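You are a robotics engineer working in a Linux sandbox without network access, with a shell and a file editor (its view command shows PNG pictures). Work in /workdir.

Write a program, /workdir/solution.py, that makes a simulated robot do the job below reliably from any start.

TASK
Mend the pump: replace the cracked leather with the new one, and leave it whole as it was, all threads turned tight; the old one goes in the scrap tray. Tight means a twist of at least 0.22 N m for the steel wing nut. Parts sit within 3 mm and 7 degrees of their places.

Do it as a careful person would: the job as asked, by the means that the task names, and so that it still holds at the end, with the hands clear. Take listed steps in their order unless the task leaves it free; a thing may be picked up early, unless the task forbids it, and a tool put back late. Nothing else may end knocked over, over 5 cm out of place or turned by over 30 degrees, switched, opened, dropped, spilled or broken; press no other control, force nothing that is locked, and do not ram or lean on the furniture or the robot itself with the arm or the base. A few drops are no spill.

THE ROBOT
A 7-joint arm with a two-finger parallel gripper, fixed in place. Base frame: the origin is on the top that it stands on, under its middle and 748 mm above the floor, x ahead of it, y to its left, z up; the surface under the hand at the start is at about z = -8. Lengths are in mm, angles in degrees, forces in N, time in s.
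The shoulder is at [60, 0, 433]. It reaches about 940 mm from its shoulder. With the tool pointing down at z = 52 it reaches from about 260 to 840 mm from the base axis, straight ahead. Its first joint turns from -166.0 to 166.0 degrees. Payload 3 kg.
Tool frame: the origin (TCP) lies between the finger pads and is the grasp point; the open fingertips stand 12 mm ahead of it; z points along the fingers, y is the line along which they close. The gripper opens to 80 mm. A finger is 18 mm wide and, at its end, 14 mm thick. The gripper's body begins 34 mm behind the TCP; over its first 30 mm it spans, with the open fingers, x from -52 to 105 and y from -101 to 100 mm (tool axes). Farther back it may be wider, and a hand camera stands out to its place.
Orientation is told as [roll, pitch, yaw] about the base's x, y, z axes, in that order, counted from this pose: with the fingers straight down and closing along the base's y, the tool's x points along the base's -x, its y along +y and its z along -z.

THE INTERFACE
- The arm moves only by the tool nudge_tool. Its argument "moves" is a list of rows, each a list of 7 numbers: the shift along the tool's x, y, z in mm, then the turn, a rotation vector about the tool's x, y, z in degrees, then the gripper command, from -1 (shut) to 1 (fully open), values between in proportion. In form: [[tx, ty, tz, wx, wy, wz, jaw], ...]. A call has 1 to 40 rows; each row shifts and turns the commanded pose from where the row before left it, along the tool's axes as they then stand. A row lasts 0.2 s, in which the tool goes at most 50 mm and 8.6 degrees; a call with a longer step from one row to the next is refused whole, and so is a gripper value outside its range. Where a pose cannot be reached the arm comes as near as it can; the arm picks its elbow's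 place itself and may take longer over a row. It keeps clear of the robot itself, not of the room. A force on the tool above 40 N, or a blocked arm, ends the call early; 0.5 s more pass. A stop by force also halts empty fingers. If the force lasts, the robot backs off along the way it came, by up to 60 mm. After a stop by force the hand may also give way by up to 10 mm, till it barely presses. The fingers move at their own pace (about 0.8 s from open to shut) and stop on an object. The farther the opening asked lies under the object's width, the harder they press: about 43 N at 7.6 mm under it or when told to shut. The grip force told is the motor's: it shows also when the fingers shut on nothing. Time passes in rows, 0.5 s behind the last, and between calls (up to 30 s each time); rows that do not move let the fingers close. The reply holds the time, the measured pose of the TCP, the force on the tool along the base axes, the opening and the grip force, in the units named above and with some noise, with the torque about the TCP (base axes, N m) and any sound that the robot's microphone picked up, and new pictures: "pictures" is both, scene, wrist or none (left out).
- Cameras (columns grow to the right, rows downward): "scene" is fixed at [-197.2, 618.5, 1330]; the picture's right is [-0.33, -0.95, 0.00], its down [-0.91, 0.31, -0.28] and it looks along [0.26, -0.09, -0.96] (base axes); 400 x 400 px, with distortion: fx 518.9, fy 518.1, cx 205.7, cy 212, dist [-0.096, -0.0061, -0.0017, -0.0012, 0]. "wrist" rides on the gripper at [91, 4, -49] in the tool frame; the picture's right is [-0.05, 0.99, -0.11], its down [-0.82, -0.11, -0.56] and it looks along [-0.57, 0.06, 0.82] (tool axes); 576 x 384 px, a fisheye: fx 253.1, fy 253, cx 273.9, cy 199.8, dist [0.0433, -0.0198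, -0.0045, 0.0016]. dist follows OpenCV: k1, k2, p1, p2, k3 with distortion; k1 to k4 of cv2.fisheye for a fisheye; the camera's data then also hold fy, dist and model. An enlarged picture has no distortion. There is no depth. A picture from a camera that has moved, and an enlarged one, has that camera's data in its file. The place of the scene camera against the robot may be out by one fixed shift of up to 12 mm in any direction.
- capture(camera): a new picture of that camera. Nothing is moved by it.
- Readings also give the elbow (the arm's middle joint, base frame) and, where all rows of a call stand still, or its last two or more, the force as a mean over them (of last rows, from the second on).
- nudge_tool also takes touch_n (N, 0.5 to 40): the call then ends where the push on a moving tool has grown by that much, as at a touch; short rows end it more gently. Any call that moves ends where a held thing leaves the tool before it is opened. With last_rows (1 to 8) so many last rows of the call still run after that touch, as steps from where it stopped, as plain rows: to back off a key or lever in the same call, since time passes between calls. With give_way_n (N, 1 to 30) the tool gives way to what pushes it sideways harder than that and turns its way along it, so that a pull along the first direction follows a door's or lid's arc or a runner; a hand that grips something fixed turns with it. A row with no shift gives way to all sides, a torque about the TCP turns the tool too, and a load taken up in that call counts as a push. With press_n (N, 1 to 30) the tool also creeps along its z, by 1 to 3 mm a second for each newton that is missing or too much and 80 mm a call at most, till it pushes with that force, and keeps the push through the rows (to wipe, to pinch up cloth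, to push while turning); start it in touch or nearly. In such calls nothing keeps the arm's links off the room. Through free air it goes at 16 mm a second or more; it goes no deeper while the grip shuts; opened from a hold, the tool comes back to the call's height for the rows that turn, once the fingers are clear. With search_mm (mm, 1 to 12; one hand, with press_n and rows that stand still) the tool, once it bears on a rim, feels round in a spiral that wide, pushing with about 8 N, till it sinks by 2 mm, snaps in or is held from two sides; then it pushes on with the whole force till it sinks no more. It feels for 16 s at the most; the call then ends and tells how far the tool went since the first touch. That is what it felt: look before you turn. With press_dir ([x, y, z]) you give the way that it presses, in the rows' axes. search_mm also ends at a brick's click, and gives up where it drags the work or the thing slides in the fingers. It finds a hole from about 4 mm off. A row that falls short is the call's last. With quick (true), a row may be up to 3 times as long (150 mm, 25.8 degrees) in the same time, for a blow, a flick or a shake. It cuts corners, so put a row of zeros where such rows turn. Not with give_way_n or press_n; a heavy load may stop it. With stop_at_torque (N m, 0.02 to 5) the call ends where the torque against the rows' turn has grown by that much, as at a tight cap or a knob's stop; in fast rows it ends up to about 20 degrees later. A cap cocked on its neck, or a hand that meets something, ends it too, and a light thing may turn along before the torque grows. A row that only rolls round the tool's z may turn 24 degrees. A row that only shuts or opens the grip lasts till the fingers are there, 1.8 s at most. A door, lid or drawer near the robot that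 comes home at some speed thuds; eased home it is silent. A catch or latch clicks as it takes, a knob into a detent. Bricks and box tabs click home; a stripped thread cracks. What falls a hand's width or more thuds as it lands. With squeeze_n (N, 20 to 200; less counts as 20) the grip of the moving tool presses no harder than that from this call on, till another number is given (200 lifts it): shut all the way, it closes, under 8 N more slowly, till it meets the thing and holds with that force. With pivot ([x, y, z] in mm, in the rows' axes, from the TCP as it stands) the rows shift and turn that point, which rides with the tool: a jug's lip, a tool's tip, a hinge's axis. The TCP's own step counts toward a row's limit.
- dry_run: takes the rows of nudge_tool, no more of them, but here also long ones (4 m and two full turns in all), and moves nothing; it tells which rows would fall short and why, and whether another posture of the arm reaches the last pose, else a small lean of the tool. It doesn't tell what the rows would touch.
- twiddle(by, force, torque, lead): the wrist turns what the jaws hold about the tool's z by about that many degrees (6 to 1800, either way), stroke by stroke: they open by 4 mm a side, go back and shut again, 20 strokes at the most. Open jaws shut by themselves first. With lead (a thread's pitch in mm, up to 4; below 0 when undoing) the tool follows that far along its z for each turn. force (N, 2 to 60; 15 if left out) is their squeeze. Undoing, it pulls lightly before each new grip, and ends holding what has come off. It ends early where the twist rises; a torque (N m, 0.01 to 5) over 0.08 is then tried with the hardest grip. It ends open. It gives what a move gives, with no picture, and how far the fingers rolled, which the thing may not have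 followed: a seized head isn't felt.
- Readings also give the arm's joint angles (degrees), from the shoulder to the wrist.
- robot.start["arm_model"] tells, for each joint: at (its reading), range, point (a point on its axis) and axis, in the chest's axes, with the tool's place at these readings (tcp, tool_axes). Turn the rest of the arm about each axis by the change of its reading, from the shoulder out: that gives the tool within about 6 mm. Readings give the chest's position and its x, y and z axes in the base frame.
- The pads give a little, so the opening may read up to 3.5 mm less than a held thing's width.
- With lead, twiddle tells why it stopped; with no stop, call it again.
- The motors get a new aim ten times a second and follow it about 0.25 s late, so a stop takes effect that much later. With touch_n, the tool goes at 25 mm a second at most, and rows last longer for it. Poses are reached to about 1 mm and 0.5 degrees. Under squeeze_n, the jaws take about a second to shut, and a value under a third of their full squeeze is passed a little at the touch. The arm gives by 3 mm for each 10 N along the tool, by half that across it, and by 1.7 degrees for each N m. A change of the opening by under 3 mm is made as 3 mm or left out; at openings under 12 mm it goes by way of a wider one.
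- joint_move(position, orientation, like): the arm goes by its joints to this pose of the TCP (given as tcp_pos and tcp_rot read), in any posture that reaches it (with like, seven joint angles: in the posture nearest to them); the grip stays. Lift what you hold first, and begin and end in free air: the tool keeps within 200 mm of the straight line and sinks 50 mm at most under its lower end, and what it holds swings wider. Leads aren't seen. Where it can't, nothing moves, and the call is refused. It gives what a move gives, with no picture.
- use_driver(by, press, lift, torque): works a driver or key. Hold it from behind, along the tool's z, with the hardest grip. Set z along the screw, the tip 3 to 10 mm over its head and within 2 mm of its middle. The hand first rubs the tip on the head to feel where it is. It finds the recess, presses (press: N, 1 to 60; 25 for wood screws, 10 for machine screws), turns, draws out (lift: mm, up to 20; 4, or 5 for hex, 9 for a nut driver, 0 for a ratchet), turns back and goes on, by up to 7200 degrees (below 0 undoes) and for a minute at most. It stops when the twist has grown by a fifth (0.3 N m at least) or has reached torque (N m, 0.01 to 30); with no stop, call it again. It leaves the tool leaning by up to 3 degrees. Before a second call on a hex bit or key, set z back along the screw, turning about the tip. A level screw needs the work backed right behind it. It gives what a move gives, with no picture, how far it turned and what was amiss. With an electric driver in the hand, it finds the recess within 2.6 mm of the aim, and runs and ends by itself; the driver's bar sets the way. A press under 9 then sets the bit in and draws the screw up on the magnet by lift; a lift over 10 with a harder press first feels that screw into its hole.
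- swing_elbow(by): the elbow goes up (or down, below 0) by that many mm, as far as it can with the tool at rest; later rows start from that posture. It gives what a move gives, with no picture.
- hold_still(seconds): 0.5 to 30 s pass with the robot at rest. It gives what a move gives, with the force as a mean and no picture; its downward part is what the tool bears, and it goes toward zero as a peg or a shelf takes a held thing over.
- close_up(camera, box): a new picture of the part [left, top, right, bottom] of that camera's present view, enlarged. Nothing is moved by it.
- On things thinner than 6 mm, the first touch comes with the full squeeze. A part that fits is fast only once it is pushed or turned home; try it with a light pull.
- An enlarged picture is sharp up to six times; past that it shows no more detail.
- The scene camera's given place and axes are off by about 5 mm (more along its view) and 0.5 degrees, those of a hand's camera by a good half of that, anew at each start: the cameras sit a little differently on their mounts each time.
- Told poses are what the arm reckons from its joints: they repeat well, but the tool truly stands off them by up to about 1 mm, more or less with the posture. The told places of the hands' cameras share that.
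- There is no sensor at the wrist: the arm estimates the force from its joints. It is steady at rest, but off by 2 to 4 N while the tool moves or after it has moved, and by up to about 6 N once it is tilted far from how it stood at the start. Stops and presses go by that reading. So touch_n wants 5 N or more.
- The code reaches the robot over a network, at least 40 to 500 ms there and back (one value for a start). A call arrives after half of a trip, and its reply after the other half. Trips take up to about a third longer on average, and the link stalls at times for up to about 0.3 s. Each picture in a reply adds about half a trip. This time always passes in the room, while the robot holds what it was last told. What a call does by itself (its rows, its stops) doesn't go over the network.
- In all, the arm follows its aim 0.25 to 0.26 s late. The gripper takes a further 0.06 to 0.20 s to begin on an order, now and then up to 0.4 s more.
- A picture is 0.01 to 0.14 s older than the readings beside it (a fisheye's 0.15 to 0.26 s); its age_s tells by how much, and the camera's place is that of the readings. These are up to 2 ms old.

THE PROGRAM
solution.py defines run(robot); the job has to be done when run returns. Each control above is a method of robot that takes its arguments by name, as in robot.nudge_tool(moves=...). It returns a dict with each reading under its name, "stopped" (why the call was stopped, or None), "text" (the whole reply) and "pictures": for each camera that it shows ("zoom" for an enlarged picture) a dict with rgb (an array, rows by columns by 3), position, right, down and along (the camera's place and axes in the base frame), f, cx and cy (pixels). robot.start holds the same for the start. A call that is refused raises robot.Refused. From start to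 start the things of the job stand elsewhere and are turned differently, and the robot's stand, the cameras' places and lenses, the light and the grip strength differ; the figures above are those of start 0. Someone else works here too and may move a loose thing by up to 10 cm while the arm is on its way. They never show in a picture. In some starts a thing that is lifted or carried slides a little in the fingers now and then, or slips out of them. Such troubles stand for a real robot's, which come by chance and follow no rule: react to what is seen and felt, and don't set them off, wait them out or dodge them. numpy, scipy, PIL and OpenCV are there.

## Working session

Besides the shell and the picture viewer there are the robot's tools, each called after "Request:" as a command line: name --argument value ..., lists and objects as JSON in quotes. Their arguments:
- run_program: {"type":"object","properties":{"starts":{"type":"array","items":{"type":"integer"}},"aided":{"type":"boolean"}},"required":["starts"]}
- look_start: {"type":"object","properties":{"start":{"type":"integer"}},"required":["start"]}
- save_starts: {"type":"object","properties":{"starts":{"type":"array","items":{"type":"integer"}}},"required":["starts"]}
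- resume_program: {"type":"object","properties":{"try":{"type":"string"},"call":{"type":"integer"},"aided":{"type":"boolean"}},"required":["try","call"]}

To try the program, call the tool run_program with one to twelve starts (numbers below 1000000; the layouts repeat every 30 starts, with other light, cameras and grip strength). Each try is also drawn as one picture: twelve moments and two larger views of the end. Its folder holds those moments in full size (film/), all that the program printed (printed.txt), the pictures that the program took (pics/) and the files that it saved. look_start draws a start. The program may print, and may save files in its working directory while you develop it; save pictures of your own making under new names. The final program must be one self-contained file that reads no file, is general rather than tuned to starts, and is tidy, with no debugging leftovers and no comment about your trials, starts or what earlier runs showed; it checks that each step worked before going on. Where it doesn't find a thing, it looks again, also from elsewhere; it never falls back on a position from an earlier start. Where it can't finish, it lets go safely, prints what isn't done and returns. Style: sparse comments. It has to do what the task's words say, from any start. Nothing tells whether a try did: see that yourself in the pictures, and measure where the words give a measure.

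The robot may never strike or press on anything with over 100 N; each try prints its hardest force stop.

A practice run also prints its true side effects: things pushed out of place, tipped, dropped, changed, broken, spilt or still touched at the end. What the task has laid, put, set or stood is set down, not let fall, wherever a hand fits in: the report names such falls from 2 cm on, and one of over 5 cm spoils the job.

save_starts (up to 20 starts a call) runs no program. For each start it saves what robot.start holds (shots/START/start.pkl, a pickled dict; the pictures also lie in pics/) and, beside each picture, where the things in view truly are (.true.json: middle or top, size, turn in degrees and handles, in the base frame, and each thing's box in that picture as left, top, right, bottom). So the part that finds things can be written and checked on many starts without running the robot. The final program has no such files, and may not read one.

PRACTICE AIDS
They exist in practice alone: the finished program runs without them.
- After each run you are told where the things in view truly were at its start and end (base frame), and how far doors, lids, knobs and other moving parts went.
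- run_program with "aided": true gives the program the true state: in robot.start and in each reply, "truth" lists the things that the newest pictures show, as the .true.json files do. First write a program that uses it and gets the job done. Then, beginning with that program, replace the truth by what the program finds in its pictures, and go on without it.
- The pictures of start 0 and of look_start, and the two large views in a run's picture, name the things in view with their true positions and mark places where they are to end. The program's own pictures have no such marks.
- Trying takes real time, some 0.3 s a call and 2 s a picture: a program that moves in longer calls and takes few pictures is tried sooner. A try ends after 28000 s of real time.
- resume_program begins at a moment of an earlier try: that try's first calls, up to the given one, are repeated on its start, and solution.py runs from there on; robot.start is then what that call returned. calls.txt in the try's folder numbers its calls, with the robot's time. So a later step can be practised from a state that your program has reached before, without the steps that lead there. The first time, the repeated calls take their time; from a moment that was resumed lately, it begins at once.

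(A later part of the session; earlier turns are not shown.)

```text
    def L(*a): print(' '*DEPTH[0]+' '.join(str(x) for x in a),file=LOG);LOG.flush()
               ~~~~~^^^^^^^^^^^^^^^^^^^^^^^^^^^^^^^^^^^^^^^^^^^^^^^^^^^
TypeError: <lambda>() got an unexpected keyword argument 'file'

start 9: the program crashed; ended at 0 s after 0 calls; force stops 0; side effects: none; picture: runs/031_start9/film.png
truly, at the start (base frame, mm): hand pump foot middle [251.0, 466.0, 64.0], turned -99.0 degrees; new leather middle [143.0, 172.0, 11.0], turned -97.0 degrees; brass pump barrel middle [237.0, 468.0, 75.0], turned -99.0 degrees; blue pump head middle [219.0, 471.0, 140.0], turned -99.0 degrees; steel wing nut middle [246.0, 525.0, 136.0], turned -99.0 degrees; steel wing nut middle [228.0, 411.0, 136.0], turned -99.0 degrees; scrap top [236.0, 721.0, -5.0], turned -73.0 degrees; hand pump leaflet middle [479.0, 362.0, 123.0], turned -101.0 degrees
truly, at the end (base frame, mm): hand pump foot middle [251.0, 466.0, 64.0], turned -99.0 degrees; new leather middle [143.0, 172.0, 11.0], turned -97.0 degrees; brass pump barrel middle [237.0, 468.0, 75.0], turned -99.0 degrees; blue pump head middle [219.0, 471.0, 140.0], turned -99.0 degrees; steel wing nut middle [246.0, 525.0, 136.0], turned -99.0 degrees; steel wing nut middle [228.0, 411.0, 136.0], turned -99.0 degrees; scrap top [236.0, 721.0, -5.0], turned -73.0 degrees; hand pump leaflet middle [479.0, 362.0, 123.0], turned -101.0 degrees
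Traceback (most recent call last):
  File "solution.py", line 1564, in run
    repair.attempt(step)
    ~~~~~~~~~~~~~~^^^^^^
  File "solution.py", line 1661, in attempt
    STEP[0]+=1;return _att(self,step)
                      ~~~~^^^^^^^^^^^
  File "solution.py", line 1540, in attempt
    return step()
  File "solution.py", line 1611, in g
    L('>',name,*[x.name if isinstance(x,Thing) else round(x,1) for x in a if isinstance(x,(Thing,int,float))]);DEPTH[0]+=1
    ~^^^^^^^^^^^^^^^^^^^^^^^^^^^^^^^^^^^^^^^^^^^^^^^^^^^^^^^^^^^^^^^^^^^^^^^^^^^^^^^^^^^^^^^^^^^^^^^^^^^^^^^^^
  File "solution.py", line 1575, in L
    def L(*a): print(' '*DEPTH[0]+' '.join(str(x) for x in a),file=LOG);LOG.flush()
               ~~~~~^^^^^^^^^^^^^^^^^^^^^^^^^^^^^^^^^^^^^^^^^^^^^^^^^^^
TypeError: <lambda>() got an unexpected keyword argument 'file'

During handling of the above exception, another exception occurred:

Traceback (most recent call last):
  File "solution.py", line 1635, in run
    try:_run(SPY)
        ~~~~^^^^^
  File "solution.py", line 1566, in run
    repair.stand_down()
    ~~~~~~~~~~~~~~~~~^^
  File "solution.py", line 1611, in g
    L('>',name,*[x.name if isinstance(x,Thing) else round(x,1) for x in a if isinstance(x,(Thing,int,float))]);DEPTH[0]+=1
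    ~^^^^^^^^^^^^^^^^^^^^^^^^^^^^^^^^^^^^^^^^^^^^^^^^^^^^^^^^^^^^^^^^^^^^^^^^^^^^^^^^^^^^^^^^^^^^^^^^^^^^^^^^^
  File "solution.py", line 1575, in L
    def L(*a): print(' '*DEPTH[0]+' '.join(str(x) for x in a),file=LOG);LOG.flush()
               ~~~~~^^^^^^^^^^^^^^^^^^^^^^^^^^^^^^^^^^^^^^^^^^^^^^^^^^^
TypeError: <lambda>() got an unexpected keyword argument 'file'

During handling of the above exception, another exception occurred:

Traceback (most recent call last):
  File "solution.py", line 1637, in run
    L(traceback.format_exc());print(type(e).__name__,*[getattr(x,'name',x) for x in e.args])
    ~^^^^^^^^^^^^^^^^^^^^^^^^
  File "solution.py", line 1575, in L
    def L(*a): print(' '*DEPTH[0]+' '.join(str(x) for x in a),file=LOG);LOG.flush()
               ~~~~~^^^^^^^^^^^^^^^^^^^^^^^^^^^^^^^^^^^^^^^^^^^^^^^^^^^
TypeError: <lambda>() got an unexpected keyword argument 'file'

start 11: the program crashed; ended at 0 s after 0 calls; force stops 0; side effects: none; picture: runs/031_start11/film.png
truly, at the start (base frame, mm): hand pump foot middle [464.0, 25.0, 72.0], turned 172.0 degrees; new leather middle [175.0, 107.0, 14.0], turned 178.0 degrees; brass pump barrel middle [466.0, 40.0, 83.0], turned 172.0 degrees; blue pump head middle [469.0, 59.0, 152.0], turned 172.0 degrees; steel wing nut middle [527.0, 31.0, 148.0], turned 172.0 degrees; steel wing nut middle [405.0, 48.0, 148.0], turned 172.0 degrees; scrap top [713.0, 70.0, -2.0], turned -174.0 degrees
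truly, at the end (base frame, mm): hand pump foot middle [464.0, 25.0, 72.0], turned 172.0 degrees; new leather middle [175.0, 107.0, 14.0], turned 178.0 degrees; brass pump barrel middle [466.0, 40.0, 83.0], turned 172.0 degrees; blue pump head middle [469.0, 59.0, 152.0], turned 172.0 degrees; steel wing nut middle [527.0, 31.0, 148.0], turned 172.0 degrees; steel wing nut middle [405.0, 48.0, 148.0], turned 172.0 degrees; scrap top [713.0, 70.0, -2.0], turned -174.0 degrees
Traceback (most recent call last):
  File "solution.py", line 1564, in run
    repair.attempt(step)
    ~~~~~~~~~~~~~~^^^^^^
  File "solution.py", line 1661, in attempt
    STEP[0]+=1;return _att(self,step)
                      ~~~~^^^^^^^^^^^
  File "solution.py", line 1540, in attempt
    return step()
  File "solution.py", line 1611, in g
    L('>',name,*[x.name if isinstance(x,Thing) else round(x,1) for x in a if isinstance(x,(Thing,int,float))]);DEPTH[0]+=1
    ~^^^^^^^^^^^^^^^^^^^^^^^^^^^^^^^^^^^^^^^^^^^^^^^^^^^^^^^^^^^^^^^^^^^^^^^^^^^^^^^^^^^^^^^^^^^^^^^^^^^^^^^^^
  File "solution.py", line 1575, in L
    def L(*a): print(' '*DEPTH[0]+' '.join(str(x) for x in a),file=LOG);LOG.flush()
               ~~~~~^^^^^^^^^^^^^^^^^^^^^^^^^^^^^^^^^^^^^^^^^^^^^^^^^^^
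TypeError: <lambda>() got an unexpected keyword argument 'file'

During handling of the above exception, another exception occurred:

Traceback (most recent call last):
  File "solution.py", line 1635, in run
    try:_run(SPY)
        ~~~~^^^^^
  File "solution.py", line 1566, in run
    repair.stand_down()
    ~~~~~~~~~~~~~~~~~^^
  File "solution.py", line 1611, in g
    L('>',name,*[x.name if isinstance(x,Thing) else round(x,1) for x in a if isinstance(x,(Thing,int,float))]);DEPTH[0]+=1
    ~^^^^^^^^^^^^^^^^^^^^^^^^^^^^^^^^^^^^^^^^^^^^^^^^^^^^^^^^^^^^^^^^^^^^^^^^^^^^^^^^^^^^^^^^^^^^^^^^^^^^^^^^^
  File "solution.py", line 1575, in L
    def L(*a): print(' '*DEPTH[0]+' '.join(str(x) for x in a),file=LOG);LOG.flush()
               ~~~~~^^^^^^^^^^^^^^^^^^^^^^^^^^^^^^^^^^^^^^^^^^^^^^^^^^^
TypeError: <lambda>() got an unexpected keyword argument 'file'

During handling of the above exception, another exception occurred:

Traceback (most recent call last):
  File "solution.py", line 1637, in run
    L(traceback.format_exc());print(type(e).__name__,*[getattr(x,'name',x) for x in e.args])
    ~^^^^^^^^^^^^^^^^^^^^^^^^
  File "solution.py", line 1575, in L
    def L(*a): print(' '*DEPTH[0]+' '.join(str(x) for x in a),file=LOG);LOG.flush()
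               ~~~~~^^^^^^^^^^^^^^^^^^^^^^^^^^^^^^^^^^^^^^^^^^^^^^^^^^^
TypeError: <lambda>() got an unexpected keyword argument 'file'

start 26: the program crashed; ended at 0 s after 0 calls; force stops 0; side effects: none; picture: runs/031_start26/film.png
truly, at the start (base frame, mm): hand pump foot middle [273.0, 333.0, 65.0], turned -65.0 degrees; new leather middle [201.0, 21.0, 13.0], turned -94.0 degrees; brass pump barrel middle [261.0, 327.0, 76.0], turned -65.0 degrees; blue pump head middle [244.0, 319.0, 140.0], turned -65.0 degrees; steel wing nut middle [237.0, 379.0, 137.0], turned -65.0 degrees; steel wing nut middle [285.0, 274.0, 137.0], turned -65.0 degrees; scrap top [263.0, 554.0, -4.0], turned -93.0 degrees; scrap tray middle [263.0, 554.0, 6.0], turned -93.0 degrees; hand pump leaflet middle [506.0, 296.0, 125.0], turned -95.0 degrees
truly, at the end (base frame, mm): hand pump foot middle [273.0, 333.0, 65.0], turned -65.0 degrees; new leather middle [201.0, 21.0, 13.0], turned -94.0 degrees; brass pump barrel middle [261.0, 327.0, 76.0], turned -65.0 degrees; blue pump head middle [244.0, 319.0, 140.0], turned -65.0 degrees; steel wing nut middle [237.0, 379.0, 137.0], turned -65.0 degrees; steel wing nut middle [285.0, 274.0, 137.0], turned -65.0 degrees; scrap top [263.0, 554.0, -4.0], turned -93.0 degrees; scrap tray middle [263.0, 554.0, 6.0], turned -93.0 degrees; hand pump leaflet middle [506.0, 296.0, 125.0], turned -95.0 degrees
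Traceback (most recent call last):
  File "solution.py", line 1564, in run
    repair.attempt(step)
    ~~~~~~~~~~~~~~^^^^^^
  File "solution.py", line 1661, in attempt
    STEP[0]+=1;return _att(self,step)
                      ~~~~^^^^^^^^^^^
  File "solution.py", line 1540, in attempt
    return step()
  File "solution.py", line 1611, in g
    L('>',name,*[x.name if isinstance(x,Thing) else round(x,1) for x in a if isinstance(x,(Thing,int,float))]);DEPTH[0]+=1
    ~^^^^^^^^^^^^^^^^^^^^^^^^^^^^^^^^^^^^^^^^^^^^^^^^^^^^^^^^^^^^^^^^^^^^^^^^^^^^^^^^^^^^^^^^^^^^^^^^^^^^^^^^^
  File "solution.py", line 1575, in L
    def L(*a): print(' '*DEPTH[0]+' '.join(str(x) for x in a),file=LOG);LOG.flush()
               ~~~~~^^^^^^^^^^^^^^^^^^^^^^^^^^^^^^^^^^^^^^^^^^^^^^^^^^^
TypeError: <lambda>() got an unexpected keyword argument 'file'

During handling of the above exception, another exception occurred:

Traceback (most recent call last):
  File "solution.py", line 1635, in run
    try:_run(SPY)
        ~~~~^^^^^
  File "solution.py", line 1566, in run
    repair.stand_down()
    ~~~~~~~~~~~~~~~~~^^
  File "solution.py", line 1611, in g
    L('>',name,*[x.name if isinstance(x,Thing) else round(x,1) for x in a if isinstance(x,(Thing,int,float))]);DEPTH[0]+=1
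    ~^^^^^^^^^^^^^^^^^^^^^^^^^^^^^^^^^^^^^^^^^^^^^^^^^^^^^^^^^^^^^^^^^^^^^^^^^^^^^^^^^^^^^^^^^^^^^^^^^^^^^^^^^
  File "solution.py", line 1575, in L
    def L(*a): print(' '*DEPTH[0]+' '.join(str(x) for x in a),file=LOG);LOG.flush()
               ~~~~~^^^^^^^^^^^^^^^^^^^^^^^^^^^^^^^^^^^^^^^^^^^^^^^^^^^
TypeError: <lambda>() got an unexpected keyword argument 'file'

During handling of the above exception, another exception occurred:

Traceback (most recent call last):
  File "solution.py", line 1637, in run
    L(traceback.format_exc());print(type(e).__name__,*[getattr(x,'name',x) for x in e.args])
    ~^^^^^^^^^^^^^^^^^^^^^^^^
  File "solution.py", line 1575, in L
    def L(*a): print(' '*DEPTH[0]+' '.join(str(x) for x in a),file=LOG);LOG.flush()
               ~~~~~^^^^^^^^^^^^^^^^^^^^^^^^^^^^^^^^^^^^^^^^^^^^^^^^^^^
TypeError: <lambda>() got an unexpected keyword argument 'file'

start 27: the program crashed; ended at 0 s after 0 calls; force stops 0; side effects: none; picture: runs/031_start27/film.png
truly, at the start (base frame, mm): hand pump foot middle [453.0, 87.0, 69.0], turned -174.0 degrees; new leather middle [172.0, 160.0, 15.0], turned 173.0 degrees; brass pump barrel middle [452.0, 101.0, 80.0], turned -174.0 degrees; blue pump head middle [450.0, 119.0, 145.0], turned -174.0 degrees; steel wing nut middle [509.0, 107.0, 141.0], turned -174.0 degrees; steel wing nut middle [394.0, 95.0, 141.0], turned -174.0 degrees; scrap top [679.0, 81.0, 0.0], turned 157.0 degrees; spares board middle [172.0, 160.0, 0.0], turned 173.0 degrees
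truly, at the end (base frame, mm): hand pump foot middle [453.0, 87.0, 69.0], turned -174.0 degrees; new leather middle [172.0, 160.0, 15.0], turned 173.0 degrees; brass pump barrel middle [452.0, 101.0, 80.0], turned -174.0 degrees; blue pump head middle [450.0, 119.0, 145.0], turned -174.0 degrees; steel wing nut middle [509.0, 107.0, 141.0], turned -174.0 degrees; steel wing nut middle [394.0, 95.0, 141.0], turned -174.0 degrees; scrap top [679.0, 81.0, 0.0], turned 157.0 degrees; spares board middle [172.0, 160.0, 0.0], turned 173.0 degrees
Traceback (most recent call last):
  File "solution.py", line 1564, in run
    repair.attempt(step)
    ~~~~~~~~~~~~~~^^^^^^
  File "solution.py", line 1661, in attempt
    STEP[0]+=1;return _att(self,step)
                      ~~~~^^^^^^^^^^^
  File "solution.py", line 1540, in attempt
    return step()
  File "solution.py", line 1611, in g
    L('>',name,*[x.name if isinstance(x,Thing) else round(x,1) for x in a if isinstance(x,(Thing,int,float))]);DEPTH[0]+=1
    ~^^^^^^^^^^^^^^^^^^^^^^^^^^^^^^^^^^^^^^^^^^^^^^^^^^^^^^^^^^^^^^^^^^^^^^^^^^^^^^^^^^^^^^^^^^^^^^^^^^^^^^^^^
  File "solution.py", line 1575, in L
    def L(*a): print(' '*DEPTH[0]+' '.join(str(x) for x in a),file=LOG);LOG.flush()
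               ~~~~~^^^^^^^^^^^^^^^^^^^^^^^^^^^^^^^^^^^^^^^^^^^^^^^^^^^
TypeError: <lambda>() got an unexpected keyword argument 'file'

During handling of the above exception, another exception occurred:

Traceback (most recent call last):
  File "solution.py", line 1635, in run
    try:_run(SPY)
        ~~~~^^^^^
  File "solution.py", line 1566, in run
    repair.stand_down()
    ~~~~~~~~~~~~~~~~~^^
  File "solution.py", line 1611, in g
    L('>',name,*[x.name if isinstance(x,Thing) else round(x,1) for x in a if isinstance(x,(Thing,int,float))]);DEPTH[0]+=1
    ~^^^^^^^^^^^^^^^^^^^^^^^^^^^^^^^^^^^^^^^^^^^^^^^^^^^^^^^^^^^^^^^^^^^^^^^^^^^^^^^^^^^^^^^^^^^^^^^^^^^^^^^^^
  File "solution.py", line 1575, in L
    def L(*a): print(' '*DEPTH[0]+' '.join(str(x) for x in a),file=LOG);LOG.flush()
               ~~~~~^^^^^^^^^^^^^^^^^^^^^^^^^^^^^^^^^^^^^^^^^^^^^^^^^^^
TypeError: <lambda>() got an unexpected keyword argument 'file'

During handling of the above exception, another exception occurred:

Traceback (most recent call last):
  File "solution.py", line 1637, in run
    L(traceback.format_exc());print(type(e).__name__,*[getattr(x,'name',x) for x in e.args])
    ~^^^^^^^^^^^^^^^^^^^^^^^^
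  File "solution.py", line 1575, in L
    def L(*a): print(' '*DEPTH[0]+' '.join(str(x) for x in a),file=LOG);LOG.flush()
               ~~~~~^^^^^^^^^^^^^^^^^^^^^^^^^^^^^^^^^^^^^^^^^^^^^^^^^^^
TypeError: <lambda>() got an unexpected keyword argument 'file'

start 28: the program crashed; ended at 0 s after 0 calls; force stops 0; side effects: none; picture: runs/031_start28/film.png
truly, at the start (base frame, mm): hand pump foot middle [234.0, 444.0, 73.0], turned -134.0 degrees; new leather middle [19.0, 257.0, 16.0], turned -134.0 degrees; brass pump barrel middle [223.0, 454.0, 84.0], turned -134.0 degrees; blue pump head middle [209.0, 467.0, 152.0], turned -134.0 degrees; steel wing nut middle [265.0, 498.0, 149.0], turned -134.0 degrees; steel wing nut middle [181.0, 410.0, 149.0], turned -134.0 degrees; scrap top [400.0, 572.0, -1.0], turned -102.0 degrees
truly, at the end (base frame, mm): hand pump foot middle [234.0, 444.0, 73.0], turned -134.0 degrees; new leather middle [19.0, 257.0, 16.0], turned -134.0 degrees; brass pump barrel middle [223.0, 454.0, 84.0], turned -134.0 degrees; blue pump head middle [209.0, 467.0, 152.0], turned -134.0 degrees; steel wing nut middle [265.0, 498.0, 149.0], turned -134.0 degrees; steel wing nut middle [181.0, 410.0, 149.0], turned -134.0 degrees; scrap top [400.0, 572.0, -1.0], turned -102.0 degrees
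Traceback (most recent call last):
  File "solution.py", line 1564, in run
    repair.attempt(step)
    ~~~~~~~~~~~~~~^^^^^^
  File "solution.py", line 1661, in attempt
    STEP[0]+=1;return _att(self,step)
                      ~~~~^^^^^^^^^^^
  File "solution.py", line 1540, in attempt
    return step()
  File "solution.py", line 1611, in g
    L('>',name,*[x.name if isinstance(x,Thing) else round(x,1) for x in a if isinstance(x,(Thing,int,float))]);DEPTH[0]+=1
    ~^^^^^^^^^^^^^^^^^^^^^^^^^^^^^^^^^^^^^^^^^^^^^^^^^^^^^^^^^^^^^^^^^^^^^^^^^^^^^^^^^^^^^^^^^^^^^^^^^^^^^^^^^
  File "solution.py", line 1575, in L
    def L(*a): print(' '*DEPTH[0]+' '.join(str(x) for x in a),file=LOG);LOG.flush()
               ~~~~~^^^^^^^^^^^^^^^^^^^^^^^^^^^^^^^^^^^^^^^^^^^^^^^^^^^
TypeError: <lambda>() got an unexpected keyword argument 'file'

During handling of the above exception, another exception occurred:

Traceback (most recent call last):
  File "solution.py", line 1635, in run
    try:_run(SPY)
        ~~~~^^^^^
  File "solution.py", line 1566, in run
    repair.stand_down()
    ~~~~~~~~~~~~~~~~~^^
  File "solution.py", line 1611, in g
    L('>',name,*[x.name if isinstance(x,Thing) else round(x,1) for x in a if isinstance(x,(Thing,int,float))]);DEPTH[0]+=1
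    ~^^^^^^^^^^^^^^^^^^^^^^^^^^^^^^^^^^^^^^^^^^^^^^^^^^^^^^^^^^^^^^^^^^^^^^^^^^^^^^^^^^^^^^^^^^^^^^^^^^^^^^^^^
  File "solution.py", line 1575, in L
    def L(*a): print(' '*DEPTH[0]+' '.join(str(x) for x in a),file=LOG);LOG.flush()
               ~~~~~^^^^^^^^^^^^^^^^^^^^^^^^^^^^^^^^^^^^^^^^^^^^^^^^^^^
TypeError: <lambda>() got an unexpected keyword argument 'file'

During handling of the above exception, another exception occurred:

Traceback (most recent call last):
  File "solution.py", line 1637, in run
    L(traceback.format_exc());print(type(e).__name__,*[getattr(x,'name',x) for x in e.args])
    ~^^^^^^^^^^^^^^^^^^^^^^^^
  File "solution.py", line 1575, in L
    def L(*a): print(' '*DEPTH[0]+' '.join(str(x) for x in a),file=LOG);LOG.flush()
               ~~~~~^^^^^^^^^^^^^^^^^^^^^^^^^^^^^^^^^^^^^^^^^^^^^^^^^^^
TypeError: <lambda>() got an unexpected keyword argument 'file'
```

```bash
cd /workdir && cat dev/cycle.py && cat dev/drop.py && cat dev/spy.py && cat build.sh && wc -l src/*.py
```

```text
_steps=Repair.steps
def steps(self):
    global RNG,DROP_ONLY
    RNG=np.random.default_rng(int(np.asarray(SPY.start['pictures']['scene']['rgb']).sum())+SEED);DROP_ONLY=['none'];LIMIT[0]=2000
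    b=self.bench;S=_steps(self);self.TRIES=4
    def carry(t):
        global DROP_ONLY
        DROP_ONLY=['none']
        self.fetch(t,None if t.shape is NUT or t is b.old else b.seat(t))
        DROP_ONLY=None
        if not DROPS.get(STEP[0]):
            if t.shape is NUT:b.seats[t].R=rz(t.pose.yaw-b.foot.pose.yaw+60)
            self.go(self.approach(self.tool_for(b.seat(t)))[0])
        DROP_ONLY=['none']
        self.park();L('!! RECOVERED',t.name)
    def cyc(t):
        if t in BAD:return
        try:self.attempt(functools.partial(carry,t))
        except Trouble as e:
            L('!! FAILED',t.name,e);BAD.append(t);self.lost=[];self.stand_down()
    BAD=[];T=[b.nuts[0],b.nuts[1],b.head,b.barrel,b.new]
    return S[:6]+[('cycle',functools.partial(cyc,T[i])) for _ in range(4) for i in RNG.permutation(5)]
Repair.steps=steps
print=lambda *a:L(*a)


KINDS=[['nut'],['leather','barrel'],['leather','head']];DROP_P=1;DROP_ONLY=None;RNG=None;DROPS={}
_get=Spy.__getattr__
def _inject(s,name):
    call=_get(s,name)
    if name!='nudge_tool':return call
    def f(**k):
        global RNG,DROP_ONLY
        if RNG is None:RNG=np.random.default_rng(int(np.asarray(s.start['pictures']['scene']['rgb']).sum())+SEED);DROP_ONLY=KINDS[RNG.integers(len(KINDS))];L('!! KINDS',DROP_ONLY)
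        m=k['moves'];t=JOB.load
        if t and len(k)==1 and len(m)>=6 and not DROPS.get(STEP[0]) and (DROP_ONLY is None or any(w in t.name for w in DROP_ONLY)) and RNG.random()<DROP_P:
            DROPS[STEP[0]]=1;i=int(RNG.integers(1,len(m)));j=min(1,(JOB.arm.opening+9)/40-1)
            L('!! DROP',t.name,'row',i,'of',len(m))
            call(moves=(m[:i]+[r[:6]+[j] for r in m[i:i+2]]))
            r=call(moves=[[0]*6+[-1]]);r['stopped']='the held thing left the tool';return r
        return call(**k)
    return f
Spy.__getattr__=_inject
STEP=[0];_att=Repair.attempt;SEED=0
def attempt(self,step):
    STEP[0]+=1;return _att(self,step)
Repair.attempt=attempt


import pickle,time,traceback
np.set_printoptions(precision=1,suppress=True,linewidth=200)
LOG=open('log.txt','w');REC=[];DEPTH=[0];LIMIT=[2600]
def L(*a): print(' '*DEPTH[0]+' '.join(str(x) for x in a),file=LOG);LOG.flush()
class Spy:
    def __init__(s,r): s.r=r;s.start=r.start;s.Refused=r.Refused;s.n=0;s.truth=r.start.get('truth') or [];s.t0=time.time();s.clock=0
    def __getattr__(s,name):
        f=getattr(s.r,name)
        def call(**k):
            s.n+=1
            if s.clock>LIMIT[0]:raise SystemError('dev time limit')
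            try:r=f(**k)
            except s.Refused as e: L('#',s.n,name,'REFUSED',str(e)[:200]);raise
            for p in (r.get('pictures') or {}).values():p['n']=s.n;s.truth=r.get('truth') or []
            if 'tcp_pos' in r:
                s.clock=r['clock']
                ex=['touch' if "row's line" in l else l[:220] for l in r['text'].split('\n') if not l.startswith(('clock','tcp_','force:','wrist_torque','opening','grip_force','joint angles','elbow','chest','joints allow','stops so far','mean force'))]
                L('#',s.n,name[:5],len(k.get('moves',[])),{a:b for a,b in k.items() if a not in('moves','position','orientation','like')} or '','t',r['clock'],r['tcp_pos'],r['tcp_rot'],'F',r['force'],'Tz',r['wrist_torque'][2],'o',r['opening'],'g',r['grip_force'],*ex,'j%d,%d,%d'%tuple(r['joint angles'][i] for i in(2,4,5)))
            elif name=='dry_run' and 'short' in r['text']:L('#',s.n,'dry',r['text'][:150].replace('\n',' '))
            return r
        return call
NAMES={id(FOOT):'hand pump foot',id(PUMP):'hand pump foot',id(BARREL):'brass pump barrel',id(HEAD):'blue pump head',id(NUT):'steel wing nut',id(LEATHER):'leather',id(PINCHED_LEATHER):'leather',id(TRAY):'scrap',id(LEAFLET):'leaflet'}
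SH={id(v):k for k,v in list(globals().items()) if isinstance(v,Shape)}
def err(shape,pose):
    m=pose((FOOT if shape is PUMP else shape).middle)
    c=[t for t in SPY.truth if NAMES.get(id(shape),'scrap') in t['name']]
    if not c:return 'at %s yaw %.0f'%(m,pose.yaw)
    t=min(c,key=lambda t:norm(m-t.get('centre',t.get('top'))))
    return 'err %s yaw %.1f tilt %.1f/%s'%(m-t.get('centre',t.get('top')),wrap(pose.yaw-t['yaw'],180 if shape in(NUT,TRAY) else 360),pose.tilt,t.get('tilt'))
P3=lambda p:p and (p.p,p.R,p.s)
_locate=locate
def locate(views,shape,poses,shifts,slack,spread,others=(),frame=None,**k):
    t=time.process_time();g=_locate(views,shape,poses,shifts,slack,spread,others,frame,**k)
    L('LOC',len(REC),SH.get(id(shape),'TRAY'),'held %s'%frame.inverse()(g.pose.p) if frame else 'moved %s'%(g.pose.p-poses[0].p),[v.data.get('n') for v in views],'sup %.2f'%g.support,err(shape,g.pose),'cpu %.1f'%(time.process_time()-t))
    REC.append(dict(views=[({a:b for a,b in v.data.items() if a!='rgb'},P3(v.camera),P3(v.tool)) for v in views],o=JOB.arm.opening,blockers=[[(SH.get(id(s),'TRAY'),P3(p)) for s,p in v.blockers[2:]] for v in views],shape=SH.get(id(shape),'TRAY'),poses=[P3(p) for p in poses],shifts=shifts.astype(np.float32),slack=slack,spread=spread,others=[(SH.get(id(s),'TRAY'),P3(p)) for s,p in others],frame=P3(frame),pose=P3(g.pose),support=g.support,truth=SPY.truth))
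    return g
def traced(cls,name):
    f=cls.__dict__[name]
    def g(self,*a,**k):
        L('>',name,*[x.name if isinstance(x,Thing) else round(x,1) for x in a if isinstance(x,(Thing,int,float))]);DEPTH[0]+=1
        try:
            r=f(self,*a,**k)
            if isinstance(r,(bool,float,tuple,np.bool_)) and not(name=='visit' and r):L('=',r)
            return r
        except Exception as e:
            if not hasattr(e,'told'):
                e.told=1;L('!!',type(e).__name__,e)
                if not isinstance(e,Trouble):L(traceback.format_exc())
            raise
        finally:DEPTH[0]-=1
    setattr(cls,name,g)
for c in(Looker,Handler,Repair):
    for n,f in list(c.__dict__.items()):
        if type(f).__name__=='function' and n not in('__init__','lifted_clear','picture','measure','look_twice','steps','attempt','draw_back','see_in_pump','route','can_go','go','look','approach','room_for_hand','likely_places','tool_for','feel_load','grasps','spot','confirm'):traced(c,n)
_init=Looker.__init__
def init(self,robot):
    global JOB
    JOB=self;_init(self,robot)
Looker.__init__=init
_run=run
def run(robot):
    global SPY
    SPY=Spy(robot)
    try:_run(SPY)
    except Exception as e:
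        L(traceback.format_exc());print(type(e).__name__,*[getattr(x,'name',x) for x in e.args])
    L('END real %.0f cpu %.0f clock %.0f calls %d'%(time.time()-SPY.t0,time.process_time(),SPY.clock,SPY.n))
    pickle.dump(REC,open('rec.pkl','wb'))
#!/bin/bash
cd /workdir; cat src/*.py "$@" > /tmp/sol.py && python3 -m py_compile /tmp/sol.py && cp /tmp/sol.py solution.py && (cd /tmp && python3 -c "import sol" ) && wc solution.py
   86 src/10_head.py
  143 src/20_shape.py
   94 src/30_parts.py
  108 src/40_view.py
  173 src/50_fit.py
  164 src/60_arm.py
   51 src/70_eyes.py
   89 src/75_bench.py
  359 src/80_worker.py
  302 src/90_job.py
 1569 total
```

```bash
cd /workdir && cat src/80_worker.py
```

```text
# ---------------------------------------------------------------- getting about and looking

class Lost(Trouble):
    def __init__(self, thing):
        super().__init__(f"the {thing.name} is not where it should be")
        self.thing = thing


class Looker:
    MARGIN, CEILING = 15.0, 420.0
    HINT, KNOWN, FOUND = 0.36, 0.55, 0.72  # shares of a thing's usual support: worth a look, confirmed, found anew

    def __init__(self, robot):
        self.arm = Arm(robot)
        self.eyes = Eyes(robot, self.arm)
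        self.bench = Bench()
        self.wrist = wrist_shape(self.eyes.bracket)
        self.load = None

    def lifted_clear(self, tool):
        """This pose, raised until the hand and its load are well clear of all things."""
        others = self.bench.around(self.load)
        bodies = [(finger_shape(round(self.arm.opening)), ORIGIN), (self.wrist, ORIGIN)]
        if self.load:
            bodies.insert(0, (self.load.shape, self.load.offset))
        while tool.p[2] < self.CEILING and any(
                self.bench.clearance(shape, tool @ offset, others, self.MARGIN) < self.MARGIN for shape, offset in bodies):
            tool = tool.moved(10 * UP)
        return tool

    def approach(self, tool):
        """The way to a pose: from free air straight down, and the last bit along the fingers."""
        behind = tool @ Pose([0, 0, -25])
        return self.lifted_clear(behind.moved(20 * UP)), behind, tool

    def route(self, goal):
        way = self.arm.sweep(goal)
        z = np.array([self.lifted_clear(pose).p[2] for pose in way])
        z = np.maximum(z, maximum_filter1d(z * (z > [pose.p[2] for pose in way]), 3))
        z = np.minimum(np.maximum.accumulate(z), np.maximum.accumulate(z[::-1])[::-1])
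        return [*[Pose(at_height(pose.p, height), pose.R) for pose, height in zip(way, z)], goal]

    def can_go(self, goal, *onward):
        return self.arm.reaches([*self.route(goal), *onward])

    def go(self, goal, within=6.0):
        if not self.arm.move(*self.route(goal), step=50):
            raise Trouble("the hand was stopped on its way")
        if norm(self.arm.pose.p - goal.p) > within:
            raise Trouble("the arm does not reach")

    def rise(self, over=None):
        """Goes up into free air, over this or the present pose, and straightens the arm."""
        over = over or self.arm.aim
        out = (over.p - self.arm.shoulder) * [1, 1, 0]
        place = self.arm.shoulder + unit(out) * np.clip(norm(out), 380, 640)
        goal = Pose(at_height(place, self.bench.level + 310), hand_axes(hand_yaw(over)))
        goal = self.lifted_clear(goal)
        self.go(goal, within=150)
        self.arm.straighten(goal)

    def visit(self, point, distance, turned=0.0):
        """Brings the camera before a point if it can, the hand turned from now by about that much either way."""
        goals, stances = [], ((0, 18), (5, 35), (25, 35))
        for (lean, slant), change, back in itertools.product(stances, range(-150, 181, 30), (0, 90)):
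            goal = self.eyes.vantage(point, hand_yaw(self.arm.aim) + change, distance + back, slant, lean)
            if abs(self.arm.wrist_twist(goal)) < 150 and 265 < self.arm.radius(goal.p) < 800:
                goals.append((abs(abs(change) - turned) + lean + slant + back, goal))
        goals = (self.lifted_clear(goal) for _, goal in sorted(goals, key=lambda pair: pair[0]))
        goal = next(filter(self.can_go, goals), None)
        if goal:
            self.go(goal)
        return bool(goal)

    def picture(self, points=None, margin=0.0):
        view = self.eyes.wrist(points, margin)
        view.blockers.append((STAND, ORIGIN))
        if self.load:
            view.blockers.append((self.load.shape, self.load.pose))
        return view

    def look(self, thing, reach=8.0):
        return self.picture(thing.pose(thing.shape.probes), reach + 4)

    def look_twice(self, *things):
        """For each thing two pictures, with the hand turned in between: the camera's errors then cancel."""
        first = [self.look(thing) for thing in things]
        self.go(self.lifted_clear(self.arm.aim.moved(spin=UP * np.copysign(150, self.arm.wrist_twist(self.arm.aim)))))
        return [[view, self.look(thing)] for view, thing in zip(first, things)]

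    def measure(self, thing, views, reach=8.0, turns=(-6, 0, 6), rise=0.0):
        """The pose of a thing that is within reach of where it is thought to be."""
        slack = max(0.9, reach / 30, thing.shape.radius / 90)
        spin = 5 if thing.period or thing.pose.tilt > 8 else 0
        poses = [thing.pose.moved(spin=UP * angle) for angle in (turns if spin else (0,))]
        guess = locate(views, thing.shape, poses, grid_of(reach, 1.1 * slack, rise), slack,
                       [reach / 3, reach / 3, rise / 2, 0, 0, spin, 0], self.bench.around(thing, self.load))
        if guess.support < self.KNOWN * thing.sharp:
            raise Lost(thing)
        return guess.pose

    def confirm(self, thing, views=None, **options):
        thing.set(self.measure(thing, views or [self.look(thing)], **options), thing.carrier)

    def examine(self, thing, place):
        """Looks from two sides whether the thing stands or lies about that place; gives its pose or None."""
        shape, middle = thing.shape, place + thing.shape.middle * UP
        views = [self.picture([middle], 55 + shape.radius) for turned in (0, 120)
                 if self.visit(middle, 190 + shape.radius, turned)]
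        slack = max(2.2, shape.radius / 30)
        shifts, others = grid_of(55, 1.1 * slack, 5, 4.5), self.bench.around(thing)
        for twin in (pose for other, pose in others if other is shape):
            shifts = shifts[np.linalg.norm(place + shifts - twin.p, axis=1) > 20]
        step = np.degrees(2.4 * slack / shape.radius)
        standing = [rz(yaw) for yaw in np.arange(0, thing.period or 1, step)]
        fallen = [rz(yaw) @ turn([tilt, 0, 0]) for tilt in thing.lies for yaw in np.arange(0, 360, step)]
        guesses = [locate(views, shape, [thing.resting(place, R) for R in turns], shifts, slack,
                          [5, 5, 4, tip, tip, 8, 0], others, tries=4) for turns, tip in ((standing, 0), (fallen, 6)) if turns]
        guesses.sort(key=lambda guess: -guess.support)
        found = (self.inspect(thing, guess.pose) for guess in guesses if guess.support > self.HINT * thing.sharp)
        return next(filter(None, found), None)

    def inspect(self, thing, pose):
        """Looks closely at what may be the thing at about that pose; gives its pose or None."""
        shape, others = thing.shape, self.bench.around(thing)
        views = [self.picture(pose(shape.probes), 22) for turned in (0, 120)
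                 if self.visit(pose(shape.middle), 140 + 1.2 * shape.radius, turned)]
        slack = max(1.5, shape.radius / 35)
        for tip in (16, 8, 4) if thing.lies else (0,):
            pivot = Pose(pose(shape.middle))
            poses = [pivot.moved(spin=spin) @ pivot.inverse() @ pose for spin in tip * grid_of(1, 1)]
            guess = locate(views, shape, poses, grid_of(9 * slack, 1.2 * slack, 7 * slack), slack,
                           [5, 5, 5, tip, tip, 8, 0], others, pivot, tries=3)
            pose = guess.pose
        apart = not thing.lies or all(other.distance(place, pose(shape.probes), 0) > -5 for other, place in others)
        return pose if apart and guess.support > self.FOUND * thing.sharp else None

    def likely_places(self, thing):
        """Where a lost thing may be: at what is new on the table, where it was, on the other things, all round."""
        bench, last, size = self.bench, at_height(thing.pose.p, self.bench.level + 4), 1.7 * thing.shape.radius
        views = [self.picture() for turned in (0, 120, 120) if self.visit(last, 340, turned)]
        for view in views:
            view.blockers += [(other.shape, other.pose) for other in bench.things if thing not in (other, other.carrier)]
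        table = TableMap(views, last)
        ledges = [bench.foot.pose([x, y, SLAB_TOP]) for x in (-50, 50) for y in (-30, 30)]
        ledges += [bench.tray.pose([0, 0, 4]), *[bench.seat(part).p for part in (bench.new, bench.head, *bench.nuts)]]

        def nearest(places, count=None):
            places = [p for p in places if norm(p - last) < 450 and bench.table.covers(at_height(p, bench.level))]
            return sorted(places[:count], key=lambda p: norm((p - last)[:2]))

        return [*[thing.pose.p] * bool(thing.carrier), *nearest(table.things(size, bench.table), 2), last, *nearest(ledges),
                *nearest(table.things(size), 4), *nearest(last + grid_of(170, 75))]

    def seek(self, thing):
        done = []
        for place in self.likely_places(thing):
            if all(norm(place - other) > 20 for other in done):
                done.append(place)
                pose = self.examine(thing, place)
                if pose and thing.shape is BARREL and pose.R[:, 2] @ (UP - 0.15 * unit(pose.p)) < 0:
                    pose = pose @ Pose(2 * BARREL.middle, turn([180, 0, 0]))  # both ends are alike: take the handier
                if pose:
                    return thing.set(pose, self.bench.foot if self.bench.is_in_pump(thing, pose) else None)
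        raise Lost(thing)


# ---------------------------------------------------------------- taking and putting

class Handler(Looker):
    PLAY = 11.0
    # How far the hand leans and how it is shifted, from the plainest hold to the one for the tightest corner.
    HOLDS = [(0, (0, 0, 0)), (0, (0, 0, 2.5)), (0, (0, 0, 5)), (12, (0, 0, -0.5)), (22, (0, 0, -1)),
             (30, (0, 0, -1.5)), (31, (-3, 0, -2)), (33, (-5, 0, -2))]

    def __init__(self, robot):
        super().__init__(robot)
        self.gape = 40.0

    def room_for_hand(self, thing, pose, tools):
        """How roomy these poses are for the hand, opened for the thing at that pose; 0 if it doesn't fit."""
        others = self.bench.around(thing) + [(thing.shape, pose)] * (pose.tilt > FALLEN)
        fingers = finger_shape(round(thing.handle(pose)[1] + self.PLAY))
        body = [self.bench.clearance(self.wrist, tool, others, 25) for tool in tools]
        tips = min(self.bench.clearance(fingers, tool, others, 8) for tool in tools)
        return min(*body, 14) + sum(body) / 20 + tips if min(body) > 2 and tips > 0.5 else 0

    def grasps(self, thing, pose, target, lean=0, shift=(0, 0, 0)):
        """Tool poses that take the thing at that pose and leave room to put it at the target, the roomiest first."""
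        rated, yaws = [], pose.yaw + np.arange(0, 360, 180 if thing.shape is NUT else 6)
        tipped = pose.R @ upright(pose.R).T
        if pose.tilt > FALLEN:
            yaws, tipped = [heading(pose.R[:, 2]) + 180 * (lean > 0)], np.eye(3)
        for yaw in yaws:
            R = tipped @ hand_axes(yaw, lean)
            tool = Pose(thing.handle(pose)[0] + tipped @ rz(yaw) @ shift - 6 * R[:, 2], R)
            ends = [tool, target @ pose.inverse() @ tool] if target else [tool]
            twist = max(abs(self.arm.wrist_twist(end)) for end in ends)
            room = twist < 155 and self.room_for_hand(thing, pose, ends)
            stand = STAND.distance(ORIGIN, tool(self.wrist.probes), 30)
            if room and stand > -6:
                change = abs(self.arm.wrist_twist(tool) - self.arm.wrist_twist(self.arm.aim))
                rated.append((room + stand / 2 - (twist + change) / 150, tool))
        return [tool for _, tool in sorted(rated, key=lambda pair: -pair[0])]

    def plan_grasp(self, thing, target=None):
        """The tool's pose against the thing, or None; the hand may lean if the thing is only to be moved aside."""
        holds = self.HOLDS[:1] if target else self.HOLDS
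        if thing.pose.tilt > FALLEN and not target:
            tip = thing.pose.tilt - (90 if 90 in thing.lies and thing.pose.tilt > 105 else thing.rights / 2)
            leans = sorted((-48, -40, -26, -14, -1, 1, 14, 26), key=lambda lean: abs(max(3 * lean, -1.3 * lean) - tip))
            holds = [(lean, (0, 0, up)) for lean in leans for up in range(7)]
        for lean, shift in holds:
            for tool in self.grasps(thing, thing.pose, target, lean, shift)[:4]:
                over, behind, _ = self.approach(tool)
                way = [between(behind, over, share) for share in np.linspace(0, 1, 8)]
                if self.room_for_hand(thing, thing.pose, way) and self.can_go(over, behind, tool):
                    return thing.pose.inverse() @ tool
        return None

    def take(self, thing, grasp=None):
        arm, grasp = self.arm, grasp or self.plan_grasp(thing)
        if not grasp:
            raise Trouble(f"the hand cannot get at the {thing.name}")
        self.gape = thing.handle(thing.pose)[1] + self.PLAY
        arm.set_jaws(self.gape)
        if abs(arm.wrist_twist(thing.pose @ grasp) - arm.wrist_twist(arm.aim)) > 45:
            self.rise(thing.pose @ grasp)
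        self.go(self.approach(thing.pose @ grasp)[0])
        self.confirm(thing)
        over, behind, tool = self.approach(thing.pose @ grasp)
        arm.move(over)
        if not (arm.ease_to(behind) and arm.ease_to(tool)):
            arm.move(Pose(at_height(arm.aim.p, over.p[2]), over.R))
            raise Trouble(f"the hand does not get down to the {thing.name}")
        arm.set_jaws(0, squeeze_n=60)
        if not -6 < arm.opening - thing.handle(thing.pose)[1] < 4:
            self.draw_back()
            raise Trouble(f"the fingers miss the {thing.name}")
        self.load = thing
        thing.set(thing.pose, arm)

    def draw_back(self):
        """Opens just enough to get out of a socket, then wide."""
        self.arm.set_jaws(self.arm.opening + 4)
        self.arm.move(self.arm.aim @ Pose([0, 0, -4]))
        self.arm.set_jaws(self.gape)
        self.arm.move(*self.approach(self.arm.aim)[1::-1], step=15)

    def let_go(self, height, carrier=None):
        """Opens and draws back; the load is taken to come to rest at that height."""
        thing, pose, self.load = self.load, self.load.pose, None
        R = pose.R if pose.tilt > thing.rights + 15 else upright(pose.R)
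        thing.set(thing.resting(at_height(thing.middle, height), R), carrier)
        self.draw_back()

    def feel_load(self):
        thing = self.load
        if thing and self.arm.opening < 2:
            self.let_go(self.bench.level)
            raise Lost(thing)

    def see_load(self):
        """Measures how the load sits in the fingers: straight in the pads' grooves, unless it shows otherwise."""
        self.feel_load()
        thing = self.load
        view = self.eyes.wrist(thing.pose(thing.shape.probes), 20)
        shape = PINCHED_LEATHER if thing.shape is LEATHER else thing.shape
        facing = Pose([0, 0, 0], rz(0 if thing.period else heading(thing.offset.R[1]) - 90))
        held, spin = thing.offset @ facing, 5 if thing.period else 0

        def best(offsets, sideways, spread):
            shifts = np.array(list(itertools.product(sideways, (0,), range(-3, 10)))) @ view.tool.R.T
            return locate([view], shape, [view.tool @ offset for offset in offsets], shifts, 0.9, spread,
                          self.bench.around(thing), view.tool)

        guess = best([Pose([0, 0, 0], turn([0, tip, 0])) @ held for tip in range(-18, 19, 6)], range(-6, 7),
                     [1.5, 0.5, 1.5, 0.5, 4, spin, 0])
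        if held.tilt > 170:
            straight = best([Pose(held.p * UP, rz(held.yaw + angle) @ turn([180, 0, 0]), held.s)
                             for angle in range(-5 * spin, 5 * spin + 1, 5)], (0,), [0.02, 0.1, 2, 0, 0, spin, 0])
            guess = guess if guess.support > straight.support + 0.1 else straight
        if guess.support > self.KNOWN * thing.sharp:
            thing.offset = view.tool.inverse() @ guess.pose @ facing.inverse()
        return guess.support > self.KNOWN * thing.sharp

    def tool_for(self, target):
        return target @ self.load.offset.inverse()

    def lower(self, target, slow=8.0):
        """Lowers the load until it bears; gives how far over the target that is."""
        tool = self.tool_for(target)
        if self.arm.aim.p[2] < tool.p[2] + slow + 2 or self.arm.move(tool.moved(slow * UP), touch_n=8):
            self.arm.move(tool.moved(-6 * UP), step=1.2, touch_n=6)
        self.feel_load()
        return self.arm.pose.p[2] - tool.p[2]

    def lift(self, height, pull):
        """False if something holds the load against two such pulls."""
        goal = self.arm.aim.moved(height * UP)
        for force in (pull, pull + 1):
            free = self.arm.move(goal, step=pull / 6, touch_n=force)
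            self.feel_load()
            if free:
                return True
        return False

    def set_down(self, target):
        thing = self.load
        self.go(self.tool_for(target).moved(30 * UP))
        self.see_load()
        target = thing.resting(at_height(target(thing.shape.middle), target(thing.shape.corners)[:, 2].min()),
                               target.R if self.arm.aim.tilt > 170 else thing.pose.R)
        self.arm.move(self.tool_for(target).moved(20 * UP))
        self.lower(target)
        self.let_go(target(thing.shape.corners)[:, 2].min())
        self.confirm(thing, [self.look(thing, 30)], reach=8 + target.tilt / 2, turns=range(-24, 25, 6))

    def park(self):
        """Stands the load where it can be fetched from; as upright as a leaning hand gets it clear of the table."""
        thing, bench = self.load, self.bench
        others = [(STAND, ORIGIN), *bench.around(thing)]
        across = unit(thing.offset.R[1] * [1, 1, 0])
        tips = [turn(way * tip * across) for tip in (*range(0, thing.rights + 1, 3), *thing.lies) for way in (1, -1)]
        tip = next((tip for tip in tips if self.tool_for(thing.resting(0 * UP, tip))(self.wrist.probes)[:, 2].min() > 5), tips[0])
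        leaning = self.tool_for(thing.resting(0 * UP, tip)).tilt < 170
        for spot, change in itertools.product(bench.free_spots(thing)[:400], (0, 60, -60, 120, -120, 180) if leaning else (0,)):
            R = rz(self.arm.bearing(spot) - self.arm.bearing(thing.pose.p) + change) @ upright(thing.pose.R)
            target = thing.resting(spot, R @ tip)
            tool = self.tool_for(target)
            joint = Pose(tool([0, 0, -200]))
            if (all(340 < self.arm.radius(p) < 690 for p in (spot, joint.p)) and abs(self.arm.wrist_twist(tool)) < 158
                    and min(bench.clearance(*body, others, 5) for body in ((self.wrist, tool), (WRIST_SWING, joint))) > 4.9
                    and (thing is not bench.new or len(self.grasps(thing, thing.resting(spot, R), bench.seat(thing))) > 5)
                    and self.can_go(tool)):
                return self.set_down(target)
        raise Trouble(f"there is no room for the {thing.name}")

    def insert(self, rest=0.0):
        """Puts the load into the pump, where it comes to rest that high over its seat."""
        thing, bench = self.load, self.bench
        for _ in range(3):
            self.go(self.approach(self.tool_for(bench.seat(thing)))[0])
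            foot = self.measure(bench.foot, [self.look(bench.foot)], turns=(-2, 0, 2))
            if norm(foot.p - bench.foot.pose.p) > 2.5 or abs(wrap(foot.yaw - bench.foot.pose.yaw)) > 1.5:
                bench.foot.set(foot)
            if not self.see_load() or thing.offset.tilt < 173:
                raise Trouble(f"the {thing.name} has shifted in the fingers")
            mouth, home = self.tool_for(bench.seat(thing).moved((bench.depth(thing) + 5) * UP)), bench.seat(thing).moved(rest * UP)
            self.arm.move(Pose(at_height(mouth.p, self.arm.aim.p[2]), mouth.R))
            if self.lower(home, bench.depth(thing) - rest + 4) > 1.5:
                self.arm.feel_round()
                self.feel_load()
            if -4 < thing.pose.p[2] - home.p[2] < 1.5:
                return self.let_go(home.p[2], bench.foot)
            self.arm.move(self.approach(self.arm.aim)[0], step=5, touch_n=15)
        raise Trouble(f"the {thing.name} does not go into its place")
```

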